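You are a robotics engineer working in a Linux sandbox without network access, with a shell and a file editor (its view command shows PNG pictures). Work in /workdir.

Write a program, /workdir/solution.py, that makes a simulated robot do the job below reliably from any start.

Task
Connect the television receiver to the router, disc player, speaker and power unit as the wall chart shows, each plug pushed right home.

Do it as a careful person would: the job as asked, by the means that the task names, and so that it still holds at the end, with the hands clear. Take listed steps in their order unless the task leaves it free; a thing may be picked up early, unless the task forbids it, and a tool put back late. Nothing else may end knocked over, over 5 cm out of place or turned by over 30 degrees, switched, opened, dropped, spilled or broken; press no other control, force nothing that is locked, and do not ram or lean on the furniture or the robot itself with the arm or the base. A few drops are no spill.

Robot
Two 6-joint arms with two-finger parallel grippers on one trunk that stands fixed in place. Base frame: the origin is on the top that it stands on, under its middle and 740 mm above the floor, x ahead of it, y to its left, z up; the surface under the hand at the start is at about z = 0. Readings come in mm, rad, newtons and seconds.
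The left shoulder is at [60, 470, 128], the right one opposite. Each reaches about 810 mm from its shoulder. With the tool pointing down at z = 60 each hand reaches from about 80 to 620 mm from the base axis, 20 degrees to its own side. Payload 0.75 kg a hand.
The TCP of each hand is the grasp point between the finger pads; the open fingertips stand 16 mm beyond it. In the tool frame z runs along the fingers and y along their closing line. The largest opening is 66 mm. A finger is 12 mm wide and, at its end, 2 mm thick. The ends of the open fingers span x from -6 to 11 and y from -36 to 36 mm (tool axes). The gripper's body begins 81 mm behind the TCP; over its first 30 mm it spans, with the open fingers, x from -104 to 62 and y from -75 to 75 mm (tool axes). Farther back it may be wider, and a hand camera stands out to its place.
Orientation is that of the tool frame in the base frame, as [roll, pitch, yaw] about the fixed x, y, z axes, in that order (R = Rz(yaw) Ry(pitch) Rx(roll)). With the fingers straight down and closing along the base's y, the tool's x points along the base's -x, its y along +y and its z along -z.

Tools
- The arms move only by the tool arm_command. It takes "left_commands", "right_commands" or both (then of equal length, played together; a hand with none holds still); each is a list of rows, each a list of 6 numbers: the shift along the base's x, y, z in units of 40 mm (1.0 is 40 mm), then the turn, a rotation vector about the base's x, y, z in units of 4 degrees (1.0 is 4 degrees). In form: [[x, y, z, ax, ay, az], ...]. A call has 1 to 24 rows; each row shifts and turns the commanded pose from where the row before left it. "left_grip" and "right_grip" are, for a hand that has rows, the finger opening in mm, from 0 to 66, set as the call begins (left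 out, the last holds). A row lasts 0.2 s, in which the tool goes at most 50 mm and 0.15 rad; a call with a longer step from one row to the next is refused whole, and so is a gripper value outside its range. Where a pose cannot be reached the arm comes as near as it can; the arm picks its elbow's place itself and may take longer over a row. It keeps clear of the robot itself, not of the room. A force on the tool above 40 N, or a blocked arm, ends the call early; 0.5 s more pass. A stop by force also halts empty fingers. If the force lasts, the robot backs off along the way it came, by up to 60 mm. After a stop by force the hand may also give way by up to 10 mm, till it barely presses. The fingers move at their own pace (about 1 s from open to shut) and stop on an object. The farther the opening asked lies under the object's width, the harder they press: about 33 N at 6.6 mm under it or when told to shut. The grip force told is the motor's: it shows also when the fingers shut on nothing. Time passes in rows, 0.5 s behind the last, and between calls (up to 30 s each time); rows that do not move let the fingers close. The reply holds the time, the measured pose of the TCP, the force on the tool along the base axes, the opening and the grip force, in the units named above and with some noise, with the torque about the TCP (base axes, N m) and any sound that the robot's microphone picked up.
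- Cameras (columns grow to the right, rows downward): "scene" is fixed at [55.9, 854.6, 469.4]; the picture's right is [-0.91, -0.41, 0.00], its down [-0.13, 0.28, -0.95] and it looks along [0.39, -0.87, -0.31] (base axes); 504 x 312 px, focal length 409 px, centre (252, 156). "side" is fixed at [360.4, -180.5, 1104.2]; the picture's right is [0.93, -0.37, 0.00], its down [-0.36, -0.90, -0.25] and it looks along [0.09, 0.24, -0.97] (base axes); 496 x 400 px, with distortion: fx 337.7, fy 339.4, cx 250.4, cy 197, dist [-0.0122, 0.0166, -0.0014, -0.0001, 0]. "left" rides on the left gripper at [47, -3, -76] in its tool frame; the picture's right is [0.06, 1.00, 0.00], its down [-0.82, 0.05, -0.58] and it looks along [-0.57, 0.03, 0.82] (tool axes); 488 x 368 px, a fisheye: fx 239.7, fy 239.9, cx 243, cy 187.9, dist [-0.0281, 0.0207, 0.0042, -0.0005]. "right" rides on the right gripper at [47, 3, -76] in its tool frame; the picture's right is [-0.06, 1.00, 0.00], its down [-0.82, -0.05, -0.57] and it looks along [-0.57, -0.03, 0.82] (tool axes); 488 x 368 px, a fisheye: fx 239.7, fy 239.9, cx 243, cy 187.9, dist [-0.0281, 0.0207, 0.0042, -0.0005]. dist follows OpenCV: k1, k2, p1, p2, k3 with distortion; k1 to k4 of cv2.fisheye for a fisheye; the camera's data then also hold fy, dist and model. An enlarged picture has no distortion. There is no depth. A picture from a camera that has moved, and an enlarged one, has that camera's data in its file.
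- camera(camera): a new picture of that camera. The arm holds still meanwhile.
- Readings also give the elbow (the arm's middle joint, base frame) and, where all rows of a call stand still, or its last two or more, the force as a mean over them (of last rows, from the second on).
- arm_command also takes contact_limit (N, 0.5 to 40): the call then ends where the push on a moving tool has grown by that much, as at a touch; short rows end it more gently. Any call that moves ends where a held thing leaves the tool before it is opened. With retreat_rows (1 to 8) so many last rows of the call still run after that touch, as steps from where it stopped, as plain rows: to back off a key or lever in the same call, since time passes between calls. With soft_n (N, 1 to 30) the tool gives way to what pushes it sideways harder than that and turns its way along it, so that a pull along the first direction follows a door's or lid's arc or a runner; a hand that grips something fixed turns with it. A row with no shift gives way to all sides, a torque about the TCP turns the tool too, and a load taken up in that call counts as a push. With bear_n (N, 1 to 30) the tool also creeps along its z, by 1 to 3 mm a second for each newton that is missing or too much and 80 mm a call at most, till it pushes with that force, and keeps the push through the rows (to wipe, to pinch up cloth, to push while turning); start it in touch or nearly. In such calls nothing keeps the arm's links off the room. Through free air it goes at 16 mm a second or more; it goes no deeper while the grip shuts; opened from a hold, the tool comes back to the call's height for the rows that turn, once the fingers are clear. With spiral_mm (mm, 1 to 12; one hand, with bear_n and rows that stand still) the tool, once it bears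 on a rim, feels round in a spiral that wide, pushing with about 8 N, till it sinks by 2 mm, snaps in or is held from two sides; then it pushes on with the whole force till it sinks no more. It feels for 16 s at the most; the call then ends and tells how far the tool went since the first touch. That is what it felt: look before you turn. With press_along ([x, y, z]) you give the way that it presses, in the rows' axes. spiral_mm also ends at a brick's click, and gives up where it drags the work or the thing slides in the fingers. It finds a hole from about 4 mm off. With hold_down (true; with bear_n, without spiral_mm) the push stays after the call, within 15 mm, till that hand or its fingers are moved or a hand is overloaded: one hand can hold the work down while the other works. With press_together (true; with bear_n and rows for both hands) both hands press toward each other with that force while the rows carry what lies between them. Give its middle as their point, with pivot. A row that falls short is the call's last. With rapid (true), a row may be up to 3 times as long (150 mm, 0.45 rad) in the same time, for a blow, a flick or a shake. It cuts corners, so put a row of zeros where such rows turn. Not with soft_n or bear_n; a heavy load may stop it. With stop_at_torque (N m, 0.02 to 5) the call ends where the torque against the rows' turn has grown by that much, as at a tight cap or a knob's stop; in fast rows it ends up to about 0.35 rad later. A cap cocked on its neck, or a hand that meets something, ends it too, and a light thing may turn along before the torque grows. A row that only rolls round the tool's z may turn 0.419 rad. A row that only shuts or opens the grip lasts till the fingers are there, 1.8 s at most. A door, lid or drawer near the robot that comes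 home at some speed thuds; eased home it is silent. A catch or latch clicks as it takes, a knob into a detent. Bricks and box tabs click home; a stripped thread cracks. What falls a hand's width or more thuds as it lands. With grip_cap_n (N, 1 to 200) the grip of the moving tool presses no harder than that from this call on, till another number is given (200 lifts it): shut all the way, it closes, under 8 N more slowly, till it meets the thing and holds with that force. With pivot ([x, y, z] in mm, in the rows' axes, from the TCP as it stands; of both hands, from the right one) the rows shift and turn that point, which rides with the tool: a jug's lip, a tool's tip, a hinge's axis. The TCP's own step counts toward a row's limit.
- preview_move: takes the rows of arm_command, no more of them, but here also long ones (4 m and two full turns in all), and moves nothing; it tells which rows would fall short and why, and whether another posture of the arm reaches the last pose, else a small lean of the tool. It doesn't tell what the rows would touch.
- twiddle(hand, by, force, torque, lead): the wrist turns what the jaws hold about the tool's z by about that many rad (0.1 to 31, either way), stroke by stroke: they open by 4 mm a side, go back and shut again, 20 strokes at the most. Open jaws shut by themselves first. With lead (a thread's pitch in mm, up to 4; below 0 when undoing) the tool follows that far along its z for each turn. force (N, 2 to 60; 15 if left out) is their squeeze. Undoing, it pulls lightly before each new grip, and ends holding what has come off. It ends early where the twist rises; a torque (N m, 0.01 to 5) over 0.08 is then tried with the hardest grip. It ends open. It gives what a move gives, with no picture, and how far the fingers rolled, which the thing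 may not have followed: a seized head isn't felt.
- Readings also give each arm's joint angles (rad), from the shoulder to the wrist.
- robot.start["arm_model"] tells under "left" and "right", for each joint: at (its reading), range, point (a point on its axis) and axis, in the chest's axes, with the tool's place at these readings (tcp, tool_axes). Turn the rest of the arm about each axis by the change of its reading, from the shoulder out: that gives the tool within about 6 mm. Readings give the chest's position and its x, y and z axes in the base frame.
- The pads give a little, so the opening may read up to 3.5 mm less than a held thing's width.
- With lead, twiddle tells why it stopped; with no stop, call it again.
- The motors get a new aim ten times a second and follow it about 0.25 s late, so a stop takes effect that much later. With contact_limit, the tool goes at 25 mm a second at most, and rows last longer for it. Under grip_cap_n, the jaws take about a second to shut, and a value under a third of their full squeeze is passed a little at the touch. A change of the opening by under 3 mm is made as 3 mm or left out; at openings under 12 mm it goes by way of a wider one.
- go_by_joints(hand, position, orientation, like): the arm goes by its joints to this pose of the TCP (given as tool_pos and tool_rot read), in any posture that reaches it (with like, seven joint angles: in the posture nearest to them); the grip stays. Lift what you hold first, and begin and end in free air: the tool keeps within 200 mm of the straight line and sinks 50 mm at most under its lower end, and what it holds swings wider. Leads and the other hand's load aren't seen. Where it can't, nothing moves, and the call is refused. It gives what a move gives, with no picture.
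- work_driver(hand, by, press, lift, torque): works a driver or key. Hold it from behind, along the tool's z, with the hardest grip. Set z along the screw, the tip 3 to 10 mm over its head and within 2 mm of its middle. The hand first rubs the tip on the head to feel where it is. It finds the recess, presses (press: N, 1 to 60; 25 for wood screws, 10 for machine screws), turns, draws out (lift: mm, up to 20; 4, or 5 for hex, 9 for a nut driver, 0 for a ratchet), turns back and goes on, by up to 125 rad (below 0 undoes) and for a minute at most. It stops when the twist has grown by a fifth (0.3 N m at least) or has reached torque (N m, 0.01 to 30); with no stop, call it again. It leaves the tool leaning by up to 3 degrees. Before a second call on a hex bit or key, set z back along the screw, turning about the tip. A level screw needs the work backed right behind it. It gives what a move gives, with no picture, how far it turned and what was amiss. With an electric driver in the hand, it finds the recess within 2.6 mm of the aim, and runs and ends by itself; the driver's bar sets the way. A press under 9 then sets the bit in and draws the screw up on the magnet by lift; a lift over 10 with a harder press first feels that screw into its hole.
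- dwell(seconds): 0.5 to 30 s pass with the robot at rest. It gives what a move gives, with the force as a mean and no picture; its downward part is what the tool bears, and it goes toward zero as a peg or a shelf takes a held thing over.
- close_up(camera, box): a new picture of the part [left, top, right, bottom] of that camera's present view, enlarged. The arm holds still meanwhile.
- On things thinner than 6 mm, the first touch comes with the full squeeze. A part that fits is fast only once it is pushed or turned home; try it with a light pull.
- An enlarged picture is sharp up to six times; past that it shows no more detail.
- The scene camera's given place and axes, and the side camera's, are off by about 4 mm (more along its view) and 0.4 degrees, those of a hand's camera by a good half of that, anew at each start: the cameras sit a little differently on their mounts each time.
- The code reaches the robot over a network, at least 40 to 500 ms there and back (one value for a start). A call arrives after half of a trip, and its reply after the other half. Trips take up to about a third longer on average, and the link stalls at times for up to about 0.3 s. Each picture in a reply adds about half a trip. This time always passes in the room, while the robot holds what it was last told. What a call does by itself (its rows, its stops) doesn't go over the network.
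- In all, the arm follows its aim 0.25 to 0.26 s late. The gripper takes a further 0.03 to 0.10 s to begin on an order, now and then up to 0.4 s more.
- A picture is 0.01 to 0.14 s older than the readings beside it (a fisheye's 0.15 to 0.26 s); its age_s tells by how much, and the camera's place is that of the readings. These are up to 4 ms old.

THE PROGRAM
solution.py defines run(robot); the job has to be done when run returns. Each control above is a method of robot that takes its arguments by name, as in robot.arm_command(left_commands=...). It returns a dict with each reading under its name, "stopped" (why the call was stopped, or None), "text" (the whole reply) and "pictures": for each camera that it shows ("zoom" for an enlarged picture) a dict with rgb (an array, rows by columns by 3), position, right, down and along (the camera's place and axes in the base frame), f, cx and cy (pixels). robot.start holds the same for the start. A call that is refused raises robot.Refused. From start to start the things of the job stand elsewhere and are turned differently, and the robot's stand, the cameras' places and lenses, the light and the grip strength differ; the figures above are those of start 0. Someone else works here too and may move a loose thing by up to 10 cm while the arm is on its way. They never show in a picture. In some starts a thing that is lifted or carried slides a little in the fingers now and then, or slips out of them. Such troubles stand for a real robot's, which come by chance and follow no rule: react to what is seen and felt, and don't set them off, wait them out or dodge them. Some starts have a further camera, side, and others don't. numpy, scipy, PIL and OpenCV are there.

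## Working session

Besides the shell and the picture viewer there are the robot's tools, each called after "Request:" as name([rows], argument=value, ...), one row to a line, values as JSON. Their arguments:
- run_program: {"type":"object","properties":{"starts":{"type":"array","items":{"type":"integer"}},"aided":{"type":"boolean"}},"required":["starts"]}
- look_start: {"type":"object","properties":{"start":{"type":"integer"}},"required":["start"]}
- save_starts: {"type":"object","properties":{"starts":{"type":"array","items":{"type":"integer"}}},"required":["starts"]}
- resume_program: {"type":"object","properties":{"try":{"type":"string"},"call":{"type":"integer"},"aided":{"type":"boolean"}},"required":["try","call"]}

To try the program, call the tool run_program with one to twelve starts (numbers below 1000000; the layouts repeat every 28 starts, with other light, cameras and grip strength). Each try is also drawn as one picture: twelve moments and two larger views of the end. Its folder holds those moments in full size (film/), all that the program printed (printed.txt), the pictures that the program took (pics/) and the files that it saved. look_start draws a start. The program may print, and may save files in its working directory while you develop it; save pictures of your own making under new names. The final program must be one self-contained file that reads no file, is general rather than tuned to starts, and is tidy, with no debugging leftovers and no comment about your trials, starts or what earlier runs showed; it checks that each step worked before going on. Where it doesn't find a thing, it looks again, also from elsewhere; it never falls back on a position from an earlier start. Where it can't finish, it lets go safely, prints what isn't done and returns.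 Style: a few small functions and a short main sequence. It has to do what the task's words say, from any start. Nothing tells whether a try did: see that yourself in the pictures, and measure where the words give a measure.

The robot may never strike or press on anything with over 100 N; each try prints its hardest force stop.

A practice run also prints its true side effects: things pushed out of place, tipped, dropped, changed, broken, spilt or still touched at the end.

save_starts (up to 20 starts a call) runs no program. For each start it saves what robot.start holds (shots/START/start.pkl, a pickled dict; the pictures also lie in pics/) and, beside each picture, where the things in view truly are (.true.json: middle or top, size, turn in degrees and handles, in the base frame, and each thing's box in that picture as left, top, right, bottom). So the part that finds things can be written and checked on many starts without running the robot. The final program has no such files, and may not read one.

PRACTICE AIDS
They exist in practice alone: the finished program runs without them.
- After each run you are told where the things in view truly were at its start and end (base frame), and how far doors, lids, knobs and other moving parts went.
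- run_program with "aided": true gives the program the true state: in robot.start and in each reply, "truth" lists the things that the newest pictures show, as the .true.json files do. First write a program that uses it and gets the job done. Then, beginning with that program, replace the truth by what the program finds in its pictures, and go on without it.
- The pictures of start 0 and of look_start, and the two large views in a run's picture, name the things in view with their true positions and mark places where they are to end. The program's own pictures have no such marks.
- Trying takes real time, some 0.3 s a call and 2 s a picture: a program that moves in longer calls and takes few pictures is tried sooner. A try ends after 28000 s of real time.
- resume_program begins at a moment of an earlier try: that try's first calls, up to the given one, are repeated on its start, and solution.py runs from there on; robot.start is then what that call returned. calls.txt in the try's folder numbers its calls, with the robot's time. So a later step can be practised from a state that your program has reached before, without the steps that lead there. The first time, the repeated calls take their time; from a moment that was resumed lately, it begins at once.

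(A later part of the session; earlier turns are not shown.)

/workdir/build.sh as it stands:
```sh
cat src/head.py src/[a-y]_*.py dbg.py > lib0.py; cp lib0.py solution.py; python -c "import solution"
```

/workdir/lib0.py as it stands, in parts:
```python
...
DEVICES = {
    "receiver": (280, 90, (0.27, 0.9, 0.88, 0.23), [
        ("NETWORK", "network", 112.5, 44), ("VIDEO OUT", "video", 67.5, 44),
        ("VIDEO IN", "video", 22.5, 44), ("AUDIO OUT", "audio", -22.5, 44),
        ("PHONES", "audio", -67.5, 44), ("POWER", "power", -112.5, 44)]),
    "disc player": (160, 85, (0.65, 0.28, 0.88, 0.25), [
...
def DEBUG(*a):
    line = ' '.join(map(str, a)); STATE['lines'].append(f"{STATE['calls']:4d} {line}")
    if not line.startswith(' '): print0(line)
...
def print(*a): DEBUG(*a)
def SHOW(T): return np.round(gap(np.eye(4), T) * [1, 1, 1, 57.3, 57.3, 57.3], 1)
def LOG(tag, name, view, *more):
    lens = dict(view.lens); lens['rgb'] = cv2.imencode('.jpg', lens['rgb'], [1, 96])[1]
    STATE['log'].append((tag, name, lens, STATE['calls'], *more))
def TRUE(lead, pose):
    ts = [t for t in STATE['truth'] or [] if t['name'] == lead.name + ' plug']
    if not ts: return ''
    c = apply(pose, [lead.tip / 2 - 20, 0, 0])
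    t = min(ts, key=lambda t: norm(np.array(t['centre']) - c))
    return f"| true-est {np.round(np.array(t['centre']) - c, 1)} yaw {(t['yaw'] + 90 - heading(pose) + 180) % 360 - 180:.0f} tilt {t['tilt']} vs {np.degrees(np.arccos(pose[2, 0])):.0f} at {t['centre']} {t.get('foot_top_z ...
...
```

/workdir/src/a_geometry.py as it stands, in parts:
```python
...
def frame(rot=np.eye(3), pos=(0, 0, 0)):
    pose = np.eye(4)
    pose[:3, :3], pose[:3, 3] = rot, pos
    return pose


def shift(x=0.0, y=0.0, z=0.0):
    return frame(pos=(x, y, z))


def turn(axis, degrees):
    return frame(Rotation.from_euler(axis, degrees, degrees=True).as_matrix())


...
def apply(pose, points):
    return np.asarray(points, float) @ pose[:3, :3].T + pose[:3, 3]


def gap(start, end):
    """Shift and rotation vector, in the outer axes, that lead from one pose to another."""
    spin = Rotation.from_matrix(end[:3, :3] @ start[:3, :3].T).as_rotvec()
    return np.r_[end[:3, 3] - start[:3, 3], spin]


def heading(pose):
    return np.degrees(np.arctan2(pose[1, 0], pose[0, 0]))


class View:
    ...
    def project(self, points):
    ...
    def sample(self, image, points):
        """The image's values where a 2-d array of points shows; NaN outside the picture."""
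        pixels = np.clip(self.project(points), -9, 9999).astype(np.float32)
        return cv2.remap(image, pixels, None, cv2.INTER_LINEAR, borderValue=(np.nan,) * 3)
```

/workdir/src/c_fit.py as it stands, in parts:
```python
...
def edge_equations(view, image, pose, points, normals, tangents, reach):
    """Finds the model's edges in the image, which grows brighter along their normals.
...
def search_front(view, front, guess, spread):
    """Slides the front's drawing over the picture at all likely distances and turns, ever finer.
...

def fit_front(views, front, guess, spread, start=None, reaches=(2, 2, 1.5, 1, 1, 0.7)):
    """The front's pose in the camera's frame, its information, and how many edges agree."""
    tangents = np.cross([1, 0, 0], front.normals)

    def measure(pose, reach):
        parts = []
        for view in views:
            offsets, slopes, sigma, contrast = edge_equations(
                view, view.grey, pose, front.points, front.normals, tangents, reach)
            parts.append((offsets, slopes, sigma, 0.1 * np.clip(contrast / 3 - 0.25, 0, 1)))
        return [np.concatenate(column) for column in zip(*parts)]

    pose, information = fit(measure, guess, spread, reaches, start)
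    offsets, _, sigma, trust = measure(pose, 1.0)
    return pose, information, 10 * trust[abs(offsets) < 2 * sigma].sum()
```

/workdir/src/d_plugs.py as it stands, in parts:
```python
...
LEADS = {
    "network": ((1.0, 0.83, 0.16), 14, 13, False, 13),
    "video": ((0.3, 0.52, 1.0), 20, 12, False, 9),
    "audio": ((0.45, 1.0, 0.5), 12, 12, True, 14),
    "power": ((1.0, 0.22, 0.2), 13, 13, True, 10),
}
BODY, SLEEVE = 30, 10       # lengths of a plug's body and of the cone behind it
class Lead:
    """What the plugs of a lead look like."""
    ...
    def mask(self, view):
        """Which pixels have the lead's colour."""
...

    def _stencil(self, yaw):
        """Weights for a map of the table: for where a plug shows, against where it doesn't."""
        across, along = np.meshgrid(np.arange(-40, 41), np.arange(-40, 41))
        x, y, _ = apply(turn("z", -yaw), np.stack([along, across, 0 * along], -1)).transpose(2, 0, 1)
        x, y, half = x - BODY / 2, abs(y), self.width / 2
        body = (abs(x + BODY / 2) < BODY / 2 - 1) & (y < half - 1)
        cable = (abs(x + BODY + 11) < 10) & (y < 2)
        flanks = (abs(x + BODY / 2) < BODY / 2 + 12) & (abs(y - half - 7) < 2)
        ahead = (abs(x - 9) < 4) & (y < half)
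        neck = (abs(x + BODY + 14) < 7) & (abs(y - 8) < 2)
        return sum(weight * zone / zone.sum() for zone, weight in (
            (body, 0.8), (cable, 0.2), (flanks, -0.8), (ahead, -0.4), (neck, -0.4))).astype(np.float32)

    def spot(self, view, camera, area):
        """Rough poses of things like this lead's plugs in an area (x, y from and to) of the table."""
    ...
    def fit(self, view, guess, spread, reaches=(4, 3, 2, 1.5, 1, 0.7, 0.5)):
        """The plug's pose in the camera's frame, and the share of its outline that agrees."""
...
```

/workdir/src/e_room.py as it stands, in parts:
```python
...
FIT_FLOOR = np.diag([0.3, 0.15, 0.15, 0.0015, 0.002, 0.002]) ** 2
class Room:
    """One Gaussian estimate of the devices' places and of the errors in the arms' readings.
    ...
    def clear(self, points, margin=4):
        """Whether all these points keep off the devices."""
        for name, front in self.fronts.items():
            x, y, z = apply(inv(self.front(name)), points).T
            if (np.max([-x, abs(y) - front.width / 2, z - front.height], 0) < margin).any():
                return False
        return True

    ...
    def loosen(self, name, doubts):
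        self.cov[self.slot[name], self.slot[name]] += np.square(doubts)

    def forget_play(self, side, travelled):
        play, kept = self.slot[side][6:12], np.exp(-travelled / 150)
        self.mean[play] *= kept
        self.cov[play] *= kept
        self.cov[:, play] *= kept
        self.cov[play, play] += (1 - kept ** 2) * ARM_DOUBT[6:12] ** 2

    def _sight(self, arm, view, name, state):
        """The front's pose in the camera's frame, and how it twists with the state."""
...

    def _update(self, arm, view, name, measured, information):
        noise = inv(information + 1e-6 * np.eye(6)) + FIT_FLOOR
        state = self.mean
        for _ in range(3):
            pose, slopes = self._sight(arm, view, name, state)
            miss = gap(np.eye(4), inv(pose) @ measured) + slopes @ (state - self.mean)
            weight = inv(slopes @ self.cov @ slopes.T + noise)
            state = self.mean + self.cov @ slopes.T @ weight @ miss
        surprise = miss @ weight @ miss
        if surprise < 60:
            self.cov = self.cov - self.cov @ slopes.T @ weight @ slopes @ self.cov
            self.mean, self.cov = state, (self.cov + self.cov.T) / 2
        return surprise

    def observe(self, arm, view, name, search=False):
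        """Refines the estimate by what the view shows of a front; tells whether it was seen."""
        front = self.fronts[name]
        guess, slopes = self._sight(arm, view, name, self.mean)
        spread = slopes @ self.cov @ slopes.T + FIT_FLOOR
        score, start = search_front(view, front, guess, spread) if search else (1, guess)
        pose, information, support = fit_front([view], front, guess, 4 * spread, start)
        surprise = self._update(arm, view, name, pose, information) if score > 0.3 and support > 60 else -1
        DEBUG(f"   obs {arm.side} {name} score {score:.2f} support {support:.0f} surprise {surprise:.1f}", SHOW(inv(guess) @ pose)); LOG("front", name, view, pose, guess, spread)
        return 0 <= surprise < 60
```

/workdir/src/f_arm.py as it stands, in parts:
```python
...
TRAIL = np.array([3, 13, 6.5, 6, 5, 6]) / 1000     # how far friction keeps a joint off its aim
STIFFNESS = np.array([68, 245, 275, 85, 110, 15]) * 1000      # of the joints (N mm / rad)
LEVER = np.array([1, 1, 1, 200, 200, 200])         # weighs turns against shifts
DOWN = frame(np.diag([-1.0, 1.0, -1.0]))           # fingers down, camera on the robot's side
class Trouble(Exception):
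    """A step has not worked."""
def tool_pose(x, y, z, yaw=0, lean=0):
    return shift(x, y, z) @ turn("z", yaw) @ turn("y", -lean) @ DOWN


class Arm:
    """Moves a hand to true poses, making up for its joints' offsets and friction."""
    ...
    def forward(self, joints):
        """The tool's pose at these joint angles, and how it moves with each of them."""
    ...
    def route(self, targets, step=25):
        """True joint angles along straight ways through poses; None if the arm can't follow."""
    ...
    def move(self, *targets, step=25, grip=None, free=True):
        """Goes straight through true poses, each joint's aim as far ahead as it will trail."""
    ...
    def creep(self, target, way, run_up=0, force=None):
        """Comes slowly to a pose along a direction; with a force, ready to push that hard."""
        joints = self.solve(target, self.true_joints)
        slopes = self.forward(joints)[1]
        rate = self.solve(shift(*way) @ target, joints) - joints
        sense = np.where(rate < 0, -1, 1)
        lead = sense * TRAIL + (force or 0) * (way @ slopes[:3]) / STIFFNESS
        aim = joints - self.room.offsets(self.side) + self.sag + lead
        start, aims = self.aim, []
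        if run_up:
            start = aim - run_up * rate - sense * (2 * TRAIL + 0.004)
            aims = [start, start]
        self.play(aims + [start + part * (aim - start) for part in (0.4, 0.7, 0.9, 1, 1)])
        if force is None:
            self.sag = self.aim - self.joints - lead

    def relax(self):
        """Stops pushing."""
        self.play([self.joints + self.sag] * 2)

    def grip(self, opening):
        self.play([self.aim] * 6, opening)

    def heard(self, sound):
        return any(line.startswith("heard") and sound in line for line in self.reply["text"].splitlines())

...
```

View /workdir/v/a.png

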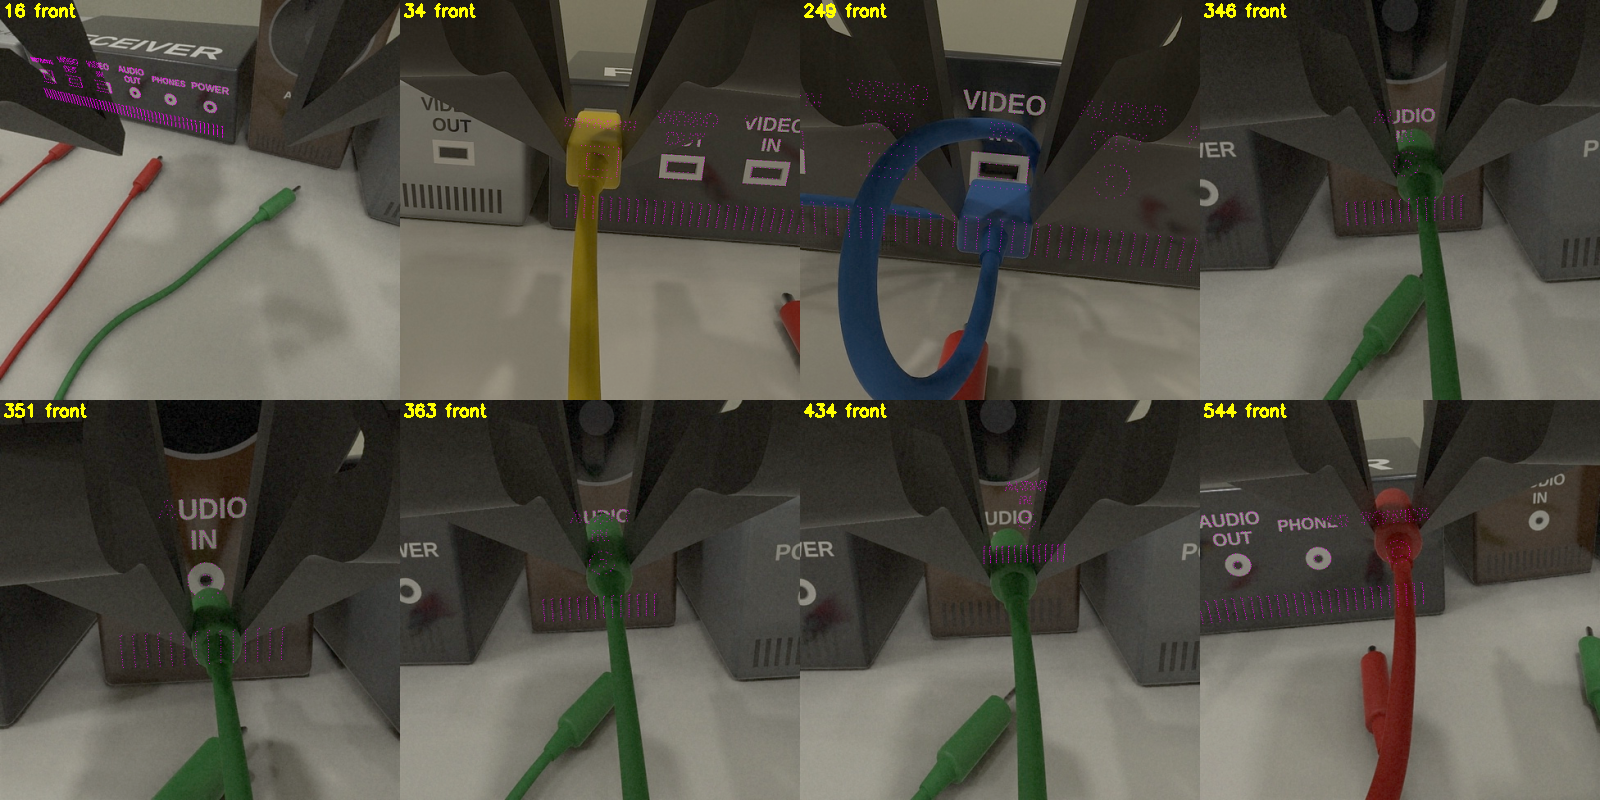

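```bash
cd /workdir; python - <<'E'
p='src/e_room.py'; s=open(p).read()
a=s.index("    def observe(")
s=s[:a]+'''    def observe(self, arm, view, name, slack=None):
        """Refines the estimate by what the view shows of a front; tells whether it was seen.

        With a slack (mm) the front is searched for, also that far from where it should be.
        """
        front = self.fronts[name]
        guess, slopes = self._sight(arm, view, name, self.mean)
        spread, score, start = slopes @ self.cov @ slopes.T + FIT_FLOOR, 1, guess
        if slack is not None:
            doubts = np.array([0.4, 0.4, 0, 0, 0, 0.002]) * slack
            spread = spread + np.diag(doubts ** 2)
            score, start = search_front(view, front, guess, spread)
            score /= max(np.isfinite(view.sample(view.grey, apply(start, front.points)[None])).mean(), 0.3)
        pose, information, support = fit_front(view, front, guess, 4 * spread, start)
        DEBUG(f"   obs {arm.side} {name} score {score:.2f} support {support:.0f}", SHOW(inv(guess) @ pose)); LOG("front", name, view, pose, guess, spread)
        if score < 0.33 or support < 80:
            return False
        if self._update(arm, view, name, pose, information):
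            return True
        if slack:
            self.loosen(name, doubts[[0, 1, 5]])
            return self._update(arm, view, name, pose, information)
        return False
'''
s=s.replace('''        surprise = miss @ weight @ miss
        if surprise < 60:
            self.cov = self.cov - self.cov @ slopes.T @ weight @ slopes @ self.cov
            self.mean, self.cov = state, (self.cov + self.cov.T) / 2
        return surprise
''','''        if miss @ weight @ miss > 35:
            DEBUG(f"SURPRISE {name} {miss @ weight @ miss:.0f}")
            return False
        self.cov = self.cov - self.cov @ slopes.T @ weight @ slopes @ self.cov
        self.mean, self.cov = state, (self.cov + self.cov.T) / 2
        return True
''')
s=s.replace('''    def _update(self, arm, view, name, measured, information):
''','''    def _update(self, arm, view, name, measured, information):
        """Takes a front's measured pose in, unless it is at odds with the estimate."""
''')
open(p,'w').write(s)

p='src/c_fit.py'; s=open(p).read()
s=s.replace("def fit_front(views, front, guess, spread, start=None, reaches=(2, 2, 1.5, 1, 1, 0.7)):","def fit_front(view, front, guess, spread, start):")
s=s.replace('''        parts = []
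        for view in views:
            offsets, slopes, sigma, contrast = edge_equations(
                view, view.grey, pose, front.points, front.normals, tangents, reach)
            parts.append((offsets, slopes, sigma, 0.1 * np.clip(contrast / 3 - 0.25, 0, 1)))
        return [np.concatenate(column) for column in zip(*parts)]

    pose, information = fit(measure, guess, spread, reaches, start)''','''        offsets, slopes, sigma, contrast = edge_equations(
            view, view.grey, pose, front.points, front.normals, tangents, reach)
        return offsets, slopes, sigma, 0.1 * np.clip(contrast / 3 - 0.25, 0, 1)

    pose, information = fit(measure, guess, spread, (2, 2, 1.5, 1, 1, 0.7), start)''')
open(p,'w').write(s)

p='src/f_arm.py'; s=open(p).read()
s=s.replace('''        lead = sense * TRAIL + (force or 0) * (way @ slopes[:3]) / STIFFNESS
''','''        strain = (force or 0) * (way @ slopes[:3]) / STIFFNESS
        lead = sense * TRAIL + strain * STRAIN / max(STRAIN, norm(slopes[:3] @ strain))
''')
s=s.replace('''LEVER = np''','''STRAIN = 70                                        # the aim may lie this far (mm) beyond the tool
LEVER = np''')
open(p,'w').write(s)

p='src/d_plugs.py'; s=open(p).read()
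s=s.replace('''    def _stencil(self, yaw):''','''    def silhouette(self, view, pose):
        """Which pixels a plug at this pose in the camera's frame covers."""
        image = np.zeros_like(view.grey)
        for part in self.parts:
            hull = cv2.convexHull(view.project(apply(pose, part)).astype(np.int32))
            cv2.polylines(cv2.fillConvexPoly(image, hull, 1), [hull], True, 1, 7)
        return image

    def _stencil(self, yaw):''')
s+='''

def clutter(view):
    """Which pixels show a part of any lead."""
    return np.max([Lead(name).mask(view) for name in LEADS], 0)
'''
open(p,'w').write(s)

p='src/a_geometry.py'; s=open(p).read()
s=s.replace('''        """The image's values where a 2-d array of points shows; NaN outside the picture."""''','''        """The image's values where a 2-d array of points shows; NaN outside the picture."""''')
open(p,'w').write(s)
E
cat > src/g_look.py <<'E'

# ---------------------------------------------------------------- looking

def raised(arm):
    """A pose above the leads and back from the devices, unless the hand is up already."""
    rise = 130 - arm.pose[2, 3]
    return [shift(-20, 0, rise) @ arm.pose] if rise > 10 else []


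def park(arm):
    """Takes a hand up and aside, out of the other's way."""
    rest = tool_pose(270, 330 * arm.outward, 250)
    if norm(gap(arm.pose, rest)[:3]) > 30:
        arm.move(*raised(arm), rest)


def make_way(arms, arm):
    for other in arms:
        if other is not arm:
            park(other)


def find_devices(arms):
    """Looks at the devices from several sides, which also shows the errors of the arms."""
    for arm, pair in zip(arms, (["disc player", "router"], ["speaker", "power unit"])):
        make_way(arms, arm)
        room, out, seen = arm.room, arm.outward, set()
        looks = [(["receiver"], (-190, 30, 200, 0, 42)), (pair, (-170, 50, 170, 0, 38)),
                 (["receiver"], (-130, 150, 140, -25, 25)), (pair, (-120, -10, 130, 22, 30)),
                 (["receiver"], (-170, 90, 160, 0, 45)), (pair, (-150, 110, 150, -10, 25))]
        for count, (names, (x, y, z, yaw, lean)) in enumerate(looks):
            if count >= 4 and seen.issuperset(names):
                continue
            arm.move(shift(*room.front(names[0])[:3, 3]) @ tool_pose(x, out * y, z, out * yaw, lean))
            view = arm.view(apply(arm.pose, [0, 0, 46]), 260)
            seen.update(name for name in names if room.observe(arm, view, name, slack=0))
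        if len(seen) < 3:
            raise Trouble(f"not found: {', '.join({'receiver', *pair} - seen)}")


def see_device(arm, socket, slack=None):
    """Corrects the place of a socket's device by a new picture; tells whether it was seen."""
    view = arm.view(apply(arm.room.socket(*socket), [0, 0, -4]), 220)
    return arm.room.observe(arm, view, socket[0], slack)


def middle(plug):
    return apply(plug, [-BODY / 2, 0, 0])


def see_plug(arm, lead, view, guess, doubts):
    """The pose of a plug that the newest view shows near a guess, or None."""
    camera = arm.room.camera(arm, view)
    pose, share = lead.fit(view, inv(camera) @ guess, np.diag(doubts) ** 2)
    DEBUG(f"   plug share {share:.2f}", SHOW(inv(guess) @ camera @ pose), TRUE(lead, camera @ pose)); LOG("plug", lead.name, view, pose, inv(camera) @ guess)
    return camera @ pose if share > 0.35 else None


def see_held(arm, lead, held):
    """The pose of the held plug in the tool's frame; it may have slid since it was last seen."""
    view = arm.view(middle(arm.pose @ held), 150)
    camera = inv(arm.pose) @ arm.room.camera(arm, view)
    guess = inv(camera) @ held
    pose, share = lead.fit(view, guess, np.diag([1.5, 1.5, 1, 0.02, 0.02, 0.02]) ** 2)
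    for x, z, pitch in itertools.product((0, -6, 6), (0, -5, 5), (0, -14, 14)):
        if share < 0.45:
            slid = guess @ shift(x - BODY / 2, 0, z) @ turn("y", pitch) @ shift(BODY / 2)
            other, rate = lead.fit(view, slid, np.diag([4, 0.5, 4, 0.02, 0.15, 0.02]) ** 2)
            if rate > share + 0.05:
                pose, share = other, rate
    DEBUG(f"   held share {share:.2f}", SHOW(inv(guess) @ pose), TRUE(lead, arm.pose @ camera @ pose)); LOG("held", lead.name, view, pose, guess)
    if share < 0.3:
        raise Trouble(f"the {lead.name} plug isn't seen in the hand")
    return camera @ pose


def stations(room, sockets):
    """Places (x, y, yaw) from which to look down at the table, the likeliest first."""
    x, y = room.front("receiver")[:2, 3]
    centre = np.mean([room.socket(*socket)[1, 3] for socket in sockets])
    for back, sides, yaw in ((170, (240, 80, -80, -240), 0), (220, (320, 160, 10, -160, -320), 20)):
        for side in sorted(sides, key=lambda side: abs(y + side - centre)):
            yield x - back, y + side, yaw


def find_plugs(arms, lead, sockets, done):
    """The poses of a lead's loose plugs, from left to right."""
    room, found = arms[0].room, []
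    x, y = room.front("receiver")[:2, 3]
    area = (110, round(x), round(y) - 520, round(room.front("router")[1, 3]) + 70)
    for x, y, yaw in stations(room, sockets):
        arm = arms[0 if y > 0 else 1]
        make_way(arms, arm)
        arm.move(*raised(arm), tool_pose(x, y, 250, -yaw * arm.outward), grip=66)
        view = arm.view()
        camera = room.camera(arm, view)
        eye = camera[:3, 3]
        seated = [middle(room.socket(*socket)) for socket in done]
        known = [eye + (point - eye) * (eye[2] - 6) / (eye[2] - point[2]) for point in seated]
        for rough in lead.spot(view, camera, area):
            if all(norm(middle(rough) - place) > 14 for place in [*known, *map(middle, found)]):
                plug = see_plug(arm, lead, arm.view(middle(rough), 80), rough, [4, 4, 1, 0.03, 0.03, 0.12])
                found += [] if plug is None else [plug]
        if len(found) + len(done) >= len(sockets):
            break
    if not found:
        raise Trouble(f"no loose {lead.name} plug is seen")
    return sorted(found[:len(sockets) - len(done)], key=lambda plug: -plug[1, 3])


def standing_out(arm, lead, socket):
    """How far (mm) a plug stands out of a socket below the hand; None if none is seen in it."""
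    see_device(arm, socket, slack=20)
    mouth = arm.room.socket(*socket)
    view = arm.view(middle(mouth), 150)
    for out in (0, 5):
        plug = see_plug(arm, lead, view, mouth @ shift(-out), [4, 0.05, 0.05, 0.03, 0.05, 0.03])
        if plug is not None:
            return -(inv(mouth) @ plug)[0, 3]
    return None
E
cat > src/h_plan.py <<'E'

# ---------------------------------------------------------------- planning

TIPS = np.array([(x, y, 16) for x in (-6, 6) for y in (-20, 20)], float)
GRIPPER = np.vstack([       # points on the fingers and the gripper's body, in the tool's frame
    *(TIPS * [1 + 4 * part, 1 + 2 * part, 1] - [0, 0, 97 * part] for part in np.linspace(0, 1, 8)),
    list(itertools.product(np.linspace(-104, 62, 20), np.linspace(-75, 75, 7), (-81, -111)))])
HOVER = shift(-22, 0, -52)              # from a grasp to where the camera looks at it
SIGHT = np.array([-0.17, 0, 0.985])     # its line of sight from there, in the tool's frame


def grasp_pose(lead, plug, lean, flip=0):
    """The tool's pose round a plug's body, with the fingertips just above its underside."""
    sin, cos = np.sin(np.radians(lean)), np.cos(np.radians(lean))
    return (shift(*middle(plug)) @ turn("z", heading(plug) + flip)
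            @ tool_pose(-1.5 - 10 * sin, 0, 16 * cos + 6 * abs(sin) + 1.2 - lead.height / 2, 0, lean))


def short_of(tool, distance):
    return tool @ shift(*-distance * SIGHT)


def lifted(room, tool, held):
    """The tool's pose that has a plug just taken above the others and clear of the devices."""
    plug = short_of(tool, 45) @ held
    limit = min(room.front(name)[0, 3] for name in DEVICES) - 55
    return shift(min(0, limit - plug[0, 3]), 0, 80 - plug[2, 3]) @ plug @ inv(held)


def at_socket(room, lead, socket, held, depth, aside=0, rise=0):
    """The tool's pose that puts the held plug's tip at a depth in a socket."""
    return room.socket(*socket) @ shift(depth - lead.tip, aside, rise) @ inv(held)


def on_table(lead, held, place):
    """The tool's pose that lays the held plug down at a place (x, y), pointing at the devices."""
    tool = shift(*place) @ inv(held)
    lowest = apply(tool, np.vstack([TIPS, apply(held, np.vstack(lead.parts))]))[:, 2].min()
    return shift(z=1.5 - lowest) @ tool


def workable(arm, poses, bend=6):
    """Whether the arm can go through these poses, off the devices and with its wrist bent."""
    path = arm.route(poses, 35)
    return (path is not None and path[:, 4].min() > np.radians(bend) and path[:, 2].max() < 2.8
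            and (path > arm.limits[:, 0] + 0.1).all() and (path < arm.limits[:, 1] - 0.1).all()
            and all(arm.room.clear(apply(arm.forward(joints)[0], GRIPPER)) for joints in path))


def nearest_first(arms, y):
    return sorted(arms, key=lambda arm: -y * arm.outward)


def next_pair(room, plugs, sockets):
    """Which plug to take next, and to which socket, so that it doesn't pass over its fellow."""
    def distance(pair):
        return norm(gap(pair[0], room.socket(*pair[1]))[:2])

    if len(plugs) < 2:
        return min(itertools.product(plugs, sockets), key=distance)
    pairs = list(zip(plugs, sorted(sockets, key=lambda socket: -room.socket(*socket)[1, 3])))
    (left, left_socket), (right, right_socket) = pairs
    if room.socket(*right_socket)[1, 3] > left[1, 3] - 40:
        return pairs[0]
    if room.socket(*left_socket)[1, 3] < right[1, 3] + 40:
        return pairs[1]
    return min(pairs, key=distance)


def plan_insertion(arms, lead, plug, socket):
    """An arm and a lean with which the plug can be taken and pushed home, or None."""
    room = arms[0].room
    for bend, arm, lean in itertools.product(
            (12, 6), nearest_first(arms, room.socket(*socket)[1, 3]), (40, 34, 27, 20, 45)):
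        tool = grasp_pose(lead, plug, lean)
        held = inv(tool) @ plug
        if workable(arm, [shift(z=60) @ tool @ HOVER, tool @ HOVER, tool, lifted(room, tool, held),
                          at_socket(room, lead, socket, held, -50, 0, 60),
                          at_socket(room, lead, socket, held, -22),
                          at_socket(room, lead, socket, held, lead.tip)], bend):
            return arm, lean
    return None


def spare_places(room, socket):
    """Places on the table from which a plug is easily brought to its socket, the best first."""
    x, y = room.socket(*socket)[:2, 3]
    x, y = min(x - 100, 370), np.clip(y, -230, 230)
    return [(x - back, y + aside) for back in (0, 35, 70) for aside in (0, 25, -25, 50, -50, 75, -75)]


def plan_relay(arms, lead, plug, socket):
    """An arm, a lean and a flip with which the plug can be laid in a better place."""
    room = arms[0].room
    for arm, lean, flip in itertools.product(
            nearest_first(arms, plug[1, 3]), (20, 0, 35, -15, 45), (0, 180)):
        tool = grasp_pose(lead, plug, lean, flip)
        held = inv(tool) @ plug
        if workable(arm, [shift(z=60) @ tool @ HOVER, tool @ HOVER, tool, lifted(room, tool, held),
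                          on_table(lead, held, spare_places(room, socket)[0])]):
            return arm, lean, flip
    raise Trouble(f"there is no way to grip the {lead.name} plug")
E
cat > src/i_hand.py <<'E'

# ---------------------------------------------------------------- taking a plug and laying it down

def choose_grasp(arm, lead, view, plug, tool):
    """Fits a grasp between what lies round a plug.

    Gives the tool's pose, the opening, whether the grasp is fit for pushing the plug home,
    and whether a cord lies over the plug's front.
    """
    to_camera = inv(arm.room.camera(arm, view))
    others = clutter(view) * (1 - lead.silhouette(view, to_camera @ plug))

    def gaps(pose, xs):
        aside, along = np.meshgrid(np.arange(0, 14.5, 0.5), xs)
        sides = [np.stack([along, side * (lead.width / 2 + aside), 0 * along + 14], -1) for side in (1, -1)]
        taken = [np.nan_to_num(view.sample(others, apply(to_camera @ pose, side))).sum(0) > 1.5 for side in sides]
        return np.array([aside[0, lane.argmax()] if lane.any() else 18 for lane in taken])

    options = []
    for along, merit in ((0, 9), (-3, 8), (2, 7), (-6, 6), (9, 1), (-18, 0)):
        pose = shift(*along * plug[:3, 0]) @ tool
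        free = gaps(pose, np.arange(-9, 12))
        good = free.min() >= 5 and merit > 1
        options.append((min(free.min(), 8) + 0.1 * merit + 10 * good, pose, free, good))
    _, pose, free, good = max(options, key=lambda option: option[0])
    DEBUG("  gaps", [o[2].tolist() for o in options], "ahead", gaps(pose, np.arange(-32, -9)))
    covered = gaps(pose, np.arange(-32, -9)).min() < 2
    left, right = np.clip(free / 2 - 1, 1.5, 8)
    pose = shift(z=3 if free.min() < 4 else 0) @ pose @ shift(0, (left - right) / 2)
    return pose, lead.width + left + right, good, covered


def grip_plug(arm, lead, plug, lean, flip=0):
    """Looks at a plug from nearby and grips it.

    Gives its pose in the tool's frame, whether it can be pushed home so, and whether it is covered.
    """
    hover = grasp_pose(lead, plug, lean, flip) @ HOVER
    arm.move(*raised(arm), shift(z=60) @ hover, grip=40)
    arm.move(hover, step=15)
    view = arm.view(middle(plug), 160)
    plug = see_plug(arm, lead, view, plug, [4, 4, 1.5, 0.05, 0.05, 0.07])
    if plug is None:
        raise Trouble(f"the {lead.name} plug isn't where it was seen")
    tool, opening, good, covered = choose_grasp(arm, lead, view, plug, grasp_pose(lead, plug, lean, flip))
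    way = tool[:3, :3] @ SIGHT
    arm.move(short_of(tool, 55), step=12, grip=opening)
    arm.move(short_of(tool, 28), step=8)
    for _ in range(3):
        arm.creep(short_of(tool, 20), way, run_up=5)
        if norm(np.cross(gap(arm.pose, tool)[:3], way)) < 1:
            break
    arm.creep(tool, way, force=0)
    held = inv(arm.pose) @ plug
    held[1, 3] -= middle(held)[1]
    DEBUG("  down", SHOW(inv(tool) @ arm.pose), arm.reply[arm.side + "_ft_force"])
    arm.grip(0)
    DEBUG("  gripped", arm.opening, "good" if good else "POOR", "COVERED" if covered else "")
    if not (lead.width - 3.6 if good else 2) < arm.opening < lead.width + 0.5:
        arm.grip(opening)
        arm.move(short_of(arm.pose, 55), step=10)
        raise Trouble(f"the fingers haven't got the {lead.name} plug alone")
    return held, good, covered


def lift(arm, held, covered):
    """Lifts a gripped plug, after drawing it out from under any cord."""
    if covered:
        arm.move(shift(z=7) @ arm.pose @ held @ shift(-45) @ inv(held), step=6)
    target = lifted(arm.room, arm.pose, held)
    arm.move(short_of(arm.pose, 45), target, step=10)


def let_go(arm, lead):
    arm.grip(lead.width + 12)
    arm.move(shift(-15, 0, 50) @ arm.pose, step=10)


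def lay_down(arm, lead, socket, held):
    """Lays the held plug on a free part of the table before its socket."""
    places = spare_places(arm.room, socket)
    laid = on_table(lead, held, places[0])
    arm.move(shift(0, 0, 70) @ laid @ shift(-40, 0, 0), step=18)
    view = arm.view()
    LOG("table", lead.name, view)
    taken, to_camera = clutter(view), inv(arm.room.camera(arm, view))
    patch = np.stack([*np.meshgrid(np.arange(-45, 20, 2), np.arange(-30, 31, 2)), np.full((31, 33), 3)], -1)
    costs = [np.nan_to_num(view.sample(taken, apply(to_camera @ shift(*place), patch)), nan=0.1).mean()
             + 0.001 * rank for rank, place in enumerate(places)]
    DEBUG("  places", np.round(costs, 2))
    for rank in np.argsort(costs):
        laid = on_table(lead, held, places[rank])
        if workable(arm, [shift(z=50) @ laid, laid], 4):
            break
    arm.move(shift(z=50) @ laid, step=15)
    arm.move(shift(z=12) @ laid, step=10)
    arm.move(laid, step=4, free=False)
    let_go(arm, lead)


# ---------------------------------------------------------------- pushing a plug home

def tip_error(arm, lead, socket, held):
    """Where the held plug's tip is in the socket's frame."""
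    return apply(inv(arm.room.socket(*socket)) @ arm.pose @ held, [lead.tip, 0, 0])


def line_up(arm, lead, socket, held):
    """Brings the plug's tip right before the socket; gives the plug's pose in the tool's frame."""
    def before(distance, aside=0, rise=0):
        return at_socket(arm.room, lead, socket, held, -distance, aside * arm.outward, rise)

    for distance, aside, slack in ((50, 22, 20), (60, -22, 50), (90, 45, 100)):
        arm.move(before(distance, aside, 60), step=18)
        if see_device(arm, socket, slack):
            break
    else:
        raise Trouble(f"the {socket[0]} isn't seen")
    held = see_held(arm, lead, held)
    if not workable(arm, [before(22), before(-lead.tip)], 4):
        raise Trouble(f"the {lead.name} plug sits badly in the fingers")
    way = arm.room.socket(*socket)[:3, 0]
    arm.move(before(30, 0, 30), before(22), step=10)
    arm.creep(before(12), way, run_up=5)
    held = see_held(arm, lead, held)
    see_device(arm, socket)
    for count in range(6):
        arm.creep(before(3), way, run_up=5)
        DEBUG("  creep", tip_error(arm, lead, socket, held).round(1))
        if count and norm(tip_error(arm, lead, socket, held)[1:]) < 0.6:
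            break
    return held


def push(arm, lead, socket, held):
    """Pushes in short steps, harder where the plug resists; gives the depth and whether it snapped."""
    room, way = arm.room, arm.room.socket(*socket)[:3, 0]
    force, rise, snapped, depth = 0, 0, False, tip_error(arm, lead, socket, held)[0]
    while not snapped and force <= (30 if depth > 2 else 12) and depth < lead.tip + 55:
        try:
            arm.creep(at_socket(room, lead, socket, held, depth + 2.5, 0, rise), way, force=force)
        except Trouble:
            force = np.inf
        snapped, error = arm.heard("snap"), tip_error(arm, lead, socket, held)
        DEBUG("  push", force, error.round(1), arm.reply[arm.side + "_ft_force"], "SNAP" * snapped)
        gain, depth, rise = error[0] - depth, error[0], np.clip(rise - 0.6 * error[2], -2.5, 2.5)
        force = force + 3 if gain < 1.2 else max(force - 2, 0) if gain > 3.5 else force
    arm.relax()
    if depth > lead.tip + 2.5:
        room.slide(socket[0], depth - lead.tip)
    return depth, snapped


def insert(arm, lead, socket, held):
    """Pushes the held plug into its socket and lets go of it; tells whether it snapped home."""
    for _ in range(3):
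        held = line_up(arm, lead, socket, held)
        depth, snapped = push(arm, lead, socket, held)
        if snapped or depth > 4:
            let_go(arm, lead)
            return snapped
        arm.move(arm.pose @ held @ shift(-25) @ inv(held), step=6)
    raise Trouble(f"the {lead.name} plug doesn't go into the {socket[0]}")


def make_sure(arm, lead, socket, snapped):
    """Looks whether a plug is right home, and pushes it again where it isn't."""
    for _ in range(3):
        out = standing_out(arm, lead, socket)
        DEBUG("  standing out", out)
        if out is None or out < (2.5 if snapped else 0.6):
            return out is not None
        held, _, _ = grip_plug(arm, lead, arm.room.socket(*socket) @ shift(-out), 40)
        _, snapped = push(arm, lead, socket, held)
        let_go(arm, lead)
    return False
E
cat > src/j_job.py <<'E'

# ---------------------------------------------------------------- the job

WIRING = {      # as the wall chart has it
    "network": [("receiver", "NETWORK"), ("router", "NETWORK")],
    "video": [("receiver", "VIDEO IN"), ("disc player", "VIDEO OUT")],
    "audio": [("receiver", "AUDIO OUT"), ("speaker", "AUDIO IN")],
    "power": [("receiver", "POWER"), ("power unit", "POWER")],
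}


def place_plug(arms, lead, done):
    """Takes one loose plug of a lead to its socket, or else to a better place on the table."""
    sockets = WIRING[lead.name]
    plugs = find_plugs(arms, lead, sockets, done)
    plug, socket = next_pair(arms[0].room, plugs, [socket for socket in sockets if socket not in done])
    direct = plan_insertion(arms, lead, plug, socket)
    arm, *grasp = direct or plan_relay(arms, lead, plug, socket)
    DEBUG(" PLAN", lead.name, socket, arm.side, grasp, plug[:2, 3].round(), round(heading(plug)))
    make_way(arms, arm)
    held, good, covered = grip_plug(arm, lead, plug, *grasp)
    try:
        lift(arm, held, covered)
        if not (direct and good):
            DEBUG("relay", lead.name, "crowded" if direct else "reach")
            return lay_down(arm, lead, socket, held)
        snapped = insert(arm, lead, socket, held)
    except Trouble:
        if arm.opening > 2 and arm.reply[arm.side + "_grasp_force"] > 5:
            arm.move(lifted(arm.room, arm.pose, held), step=10)
            lay_down(arm, lead, socket, held)
        raise
    if make_sure(arm, lead, socket, snapped):
        done.append(socket)


def connect(arms, lead, done):
    """Works on a lead till both of its plugs are home, or it has been tried often enough."""
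    for _ in range(8):
        if len(done) < len(WIRING[lead.name]):
            try:
                place_plug(arms, lead, done)
            except Trouble as trouble:
                print("trying again:", trouble)


def run(robot):
    room = Room()
    arms = [Arm(robot, side, room) for side in ("left", "right")]
    done = {name: [] for name in WIRING}
    find_devices(arms)
    for name in WIRING:
        connect(arms, Lead(name), done[name])
    for arm in arms:
        park(arm)
    for name, sockets in WIRING.items():
        for device, label in sockets:
            if (device, label) not in done[name]:
                print(f"not done: the {name} plug isn't home in {label} of the {device}")
E
rm src/h_job.py
python - <<'E'
p='/workdir/src/e_room.py'; s=open(p).read()
s=s.replace('''    def forget_play(''','''    def slide(self, name, distance):
        """Notes that a device has slid back under a push."""
        self.mean[self.slot[name][:2]] += distance * self.front(name)[:2, 0]
        self.loosen(name, [3, 3, 0.06])

    def forget_play(''')
open(p,'w').write(s)
E
sh build.sh
```

```text
(no output)
```

Request:
run_program(starts=[1,0], aided=true)

```text
start 1: the program ran to its end; ended at 1621 s after 954 calls; force stops 0; side effects: none; picture: runs/018_start1/film.png
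truly, at the start (base frame, mm): network lead middle [256.0, 151.0, 3.0]; network plug middle [374.0, 199.0, 7.0], turned -92.0 degrees; network plug middle [370.0, 95.0, 7.0], turned -92.0 degrees; video lead middle [230.0, 287.0, 3.0]; video plug middle [336.0, 355.0, 6.0], turned -82.0 degrees; video plug middle [351.0, 252.0, 6.0], turned -82.0 degrees; audio lead middle [315.0, -164.0, 3.0]; audio plug middle [441.0, -186.0, 6.0], turned -124.0 degrees; audio plug middle [383.0, -272.0, 6.0], turned -124.0 degrees; power lead middle [316.0, -16.0, 3.0]; power plug middle [432.0, 33.0, 7.0], turned -92.0 degrees; power plug middle [429.0, -72.0, 7.0], turned -92.0 degrees; speaker middle [574.0, -192.0, 85.0], turned -90.0 degrees; disc player middle [574.0, 238.0, 43.0], turned -90.0 degrees; router middle [574.0, 362.0, 80.0], turned -90.0 degrees; receiver middle [574.0, 5.0, 45.0], turned -90.0 degrees
truly, at the end (base frame, mm): network lead middle [388.0, 238.0, 22.0]; network plug middle [486.0, 362.0, 45.0], turned -89.0 degrees; network plug middle [486.0, 118.0, 45.0], turned -91.0 degrees; video lead middle [376.0, 113.0, 22.0]; video plug middle [483.0, 198.0, 45.0], turned -90.0 degrees; video plug middle [484.0, 28.0, 44.0], turned -91.0 degrees; audio lead middle [375.0, -105.0, 22.0]; audio plug middle [481.0, -17.0, 45.0], turned -89.0 degrees; audio plug middle [487.0, -192.0, 45.0], turned -90.0 degrees; power lead middle [375.0, -191.0, 19.0]; power plug middle [479.0, -107.0, 43.0], turned -90.0 degrees; power plug middle [484.0, -283.0, 44.0], turned -90.0 degrees; copper-ended battery middle [295.0, 475.0, 13.0], turned -90.0 degrees; copper-ended battery middle [340.0, 475.0, 13.0], turned -90.0 degrees; battery rest middle [355.0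, 475.0, 9.0], turned -90.0 degrees; battery lid middle [405.0, 475.0, 18.0], turned -90.0 degrees
relay video crowded
! heard: thud
! stopped in row 14 (left hand): the held thing left the tool; the commanded pose is now the measured one
trying again: the left arm stopped: stopped in row 14 (left hand): the held thing left the tool; the commanded pose is now the measured one
relay video crowded
trying again: no loose audio plug is seen
trying again: no loose audio plug is seen
trying again: no loose audio plug is seen
trying again: no loose audio plug is seen
trying again: no loose audio plug is seen
trying again: no loose audio plug is seen
trying again: no loose power plug is seen
trying again: no loose power plug is seen
trying again: no loose power plug is seen
trying again: no loose power plug is seen
trying again: there is no way to grip the power plug
trying again: no loose power plug is seen
not done: the audio plug isn't home in AUDIO OUT of the receiver
not done: the power plug isn't home in POWER of the receiver
calls 954 cpu 126

start 0: the program crashed; ended at 790 s after 469 calls; force stops 1, the hardest at 55 N; side effects: power lead is still touched; picture: runs/018_start0/film.png
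truly, at the start (base frame, mm): network lead middle [310.0, 122.0, 3.0]; network plug middle [434.0, 150.0, 7.0], turned -102.0 degrees; network plug middle [413.0, 48.0, 7.0], turned -102.0 degrees; video lead middle [229.0, 203.0, 4.0]; video plug middle [350.0, 227.0, 6.0], turned -104.0 degrees; video plug middle [330.0, 125.0, 6.0], turned -104.0 degrees; audio lead middle [277.0, -200.0, 4.0]; audio plug middle [385.0, -133.0, 6.0], turned -84.0 degrees; audio plug middle [400.0, -237.0, 6.0], turned -83.0 degrees; power lead middle [322.0, -117.0, 3.0]; power plug middle [438.0, -68.0, 7.0], turned -92.0 degrees; power plug middle [434.0, -172.0, 7.0], turned -92.0 degrees; speaker middle [574.0, -192.0, 85.0], turned -90.0 degrees; receiver middle [574.0, 5.0, 45.0], turned -90.0 degrees; disc player middle [574.0, 238.0, 43.0], turned -90.0 degrees; power unit middle [574.0, -282.0, 45.0], turned -90.0 degrees
truly, at the end (base frame, mm): network lead middle [383.0, 218.0, 27.0]; network plug middle [486.0, 371.0, 45.0], turned -87.0 degrees; network plug middle [430.0, 67.0, 45.0], turned -78.0 degrees; video lead middle [368.0, 88.0, 22.0]; video plug middle [484.0, 197.0, 45.0], turned -89.0 degrees; video plug middle [448.0, -21.0, 45.0], turned -78.0 degrees; audio lead middle [352.0, -204.0, 31.0]; audio plug middle [459.0, -66.0, 45.0], turned -76.0 degrees; audio plug middle [421.0, -259.0, 45.0], turned -71.0 degrees; power lead middle [198.0, -523.0, -38.0]; power plug middle [183.0, -383.0, 8.0], turned -55.0 degrees; copper-ended battery middle [295.0, 475.0, 13.0], turned -90.0 degrees; copper-ended battery middle [340.0, 475.0, 13.0], turned -90.0 degrees; battery rest middle [355.0, 475.0, 9.0], turned -90.0 degrees; battery lid middle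 [405.0, 475.0, 18.0], turned -90.0 degrees; router middle [575.0, 372.0, 80.0], turned -90.0 degrees
 joint 5 at its end (1 is at the shoulder); short by 13.0 mm and 0.052 rad)
! right hand out of reach, approached as far as the arm can: row 1 (row 1: joint 5 at its end (1 is at the shoulder); short by 19.0 mm and 0.122 rad)
! right hand out of reach, approached as far as the arm can: row 18 (row 18: joint 6 at its end (1 is at the shoulder); short by 8.0 mm and 0.122 rad)
trying again: the fingers haven't got the power plug alone
! right hand out of reach, approached as far as the arm can: row 3 (row 3: joint 6 at its end (1 is at the shoulder); short by 18.0 mm and 0.087 rad)
! right hand out of reach, approached as far as the arm can: row 7 (row 7: joint 5 at its end (1 is at the shoulder); short by 21.0 mm and 0.122 rad)
! right hand out of reach, approached as far as the arm can: row 10 (row 10: the arm can't take that pose from this posture; short by 8.0 mm and 0.07 rad)
! right hand out of reach, approached as far as the arm can: row 1 (row 1: the arm can't take that pose from this posture; short by 14.0 mm and 0.105 rad)
! right hand out of reach, approached as far as the arm can: row 1 (row 1: the arm can't take that pose from this posture; short by 16.0 mm and 0.052 rad)
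! right hand out of reach, approached as far as the arm can: row 4 (row 4: joint 5 at its end (1 is at the shoulder); short by 8.0 mm and 0.035 rad)
! right hand out of reach, approached as far as the arm can: row 2 (row 2: joint 5 at its end (1 is at the shoulder); short by 17.0 mm and 0.07 rad)
! right hand out of reach, approached as far as the arm can: row 7 (row 7: the arm can't take that pose from this posture; short by 9.0 mm and 0.07 rad)
trying again: the right arm can't reach [ 270. -330.  250.]
trying again: the right arm can't reach [ 327. -234.  250.]
calls 469 cpu 45
Traceback (most recent call last):
  File "solution.py", line 1200, in run
    try: run0(Proxy(robot))
         ~~~~^^^^^^^^^^^^^^
  File "solution.py", line 1159, in run
    park(arm)
    ~~~~^^^^^
  File "solution.py", line 720, in park
    arm.move(*raised(arm), rest)
    ~~~~~~~~^^^^^^^^^^^^^^^^^^^^
  File "solution.py", line 659, in move
    raise Trouble(f"the {self.side} arm can't reach {targets[-1][:3, 3].round()}")
<run_path>.Trouble: the right arm can't reach [ 270. -330.  250.]
```

```bash
cd /workdir; cat > tr.sh <<'E'
# tr.sh RUN START from to [grep -v pattern]
f=$(ls -d runs/$(printf %03d $1)_start$2)/trace.txt
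awk -v a=$3 -v b=$4 '$1>=a && $1<=b' $f | grep -v -E "${5:-^$}" | sed -e 's/  */ /g' -e 's/\[ /[/g' -e 's/ \]/]/g' | cut -c1-${W:-150}
E
sh tr.sh 18 1 0 1000 "spot|obs|share|creep|push.*[^P]$|down|places|gaps" | head -70
```

```text
 23 PLAN network ('receiver', 'NETWORK') left [40] [382. 96.] -2
 32 gripped 13.0 good 
 54 push 15 [14.7 1.1 -0.6] [-18.0, 5.4, -0.4] SNAP
 59 standing out -0.5171667408236544
 62 PLAN network ('router', 'NETWORK') left [40] [387. 203.] 6
 71 gripped 13.0 good 
 90 push 6 [15.1 -0.6 -0.4] [-14.8, 2.9, 2.4] SNAP
 95 standing out -1.1777981782054212
 99 PLAN video ('receiver', 'VIDEO IN') left [40] [364. 255.] 8
 107 gripped 18.4 POOR 
 108 relay video crowded
 109 ! heard: thud
 109 ! stopped in row 14 (left hand): the held thing left the tool; the commanded pose is now the measured one
 109 trying again: the left arm stopped: stopped in row 14 (left hand): the held thing left the tool; the commanded pose is now the measured one
 113 PLAN video ('receiver', 'VIDEO IN') left [40] [421. 7.] -34
 121 gripped 18.7 POOR 
 122 relay video crowded
 133 PLAN video ('receiver', 'VIDEO IN') left [40] [371. 104.] -2
 142 gripped 18.7 good 
 204 push 15 [9.2 0.9 -0.8] [-15.0, 3.2, -3.5] SNAP
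 209 standing out 0.927719470887439
 212 PLAN video ('disc player', 'VIDEO OUT') left [40] [340. 310.] 72
 221 gripped 18.7 good 
 242 push 15 [9.8 -0. -0.6] [-15.2, 2.9, -3.4] SNAP
 247 standing out 0.5962143681813359
 252 PLAN audio ('receiver', 'AUDIO OUT') right [40] [446. -192.] -34
 260 gripped 10.8 good 
 291 standing out 6.538373711606937
 301 gripped 10.8 good 
 317 standing out 5.396242035992884
 326 gripped 10.8 good 
 342 standing out 5.3084258589687465
 352 gripped 11.2 good 
 394 PLAN audio ('speaker', 'AUDIO IN') right [40] [386. -277.] -56
 404 gripped 11.2 good 
 430 push 24 [12.8 -1.3 2.] [-24.5, -1.6, 0.4] SNAP
 435 standing out -0.5247573241280747
 465 trying again: no loose audio plug is seen
 495 trying again: no loose audio plug is seen
 526 trying again: no loose audio plug is seen
 556 trying again: no loose audio plug is seen
 586 trying again: no loose audio plug is seen
 616 trying again: no loose audio plug is seen
 620 PLAN power ('power unit', 'POWER') right [40] [434. -72.] 0
 628 gripped 11.5 good 
 666 push 13 [52. -0. -0.1] [-15.0, -2.4, -1.3] SNAP
 671 standing out 1.2643221930183586
 674 PLAN power ('receiver', 'POWER') right [40] [426. -26.] 48
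 683 gripped 11.5 good 
 713 standing out 5.157612464451461
 722 gripped 11.9 good 
 738 standing out 5.867261620369106
 747 gripped 11.9 good 
 763 standing out 5.894423177720682
 771 gripped 11.9 good 
 815 trying again: no loose power plug is seen
 844 trying again: no loose power plug is seen
 874 trying again: no loose power plug is seen
 904 trying again: no loose power plug is seen
 925 trying again: there is no way to grip the power plug
 954 trying again: no loose power plug is seen
 954 not done: the audio plug isn't home in AUDIO OUT of the receiver
 954 not done: the power plug isn't home in POWER of the receiver
```

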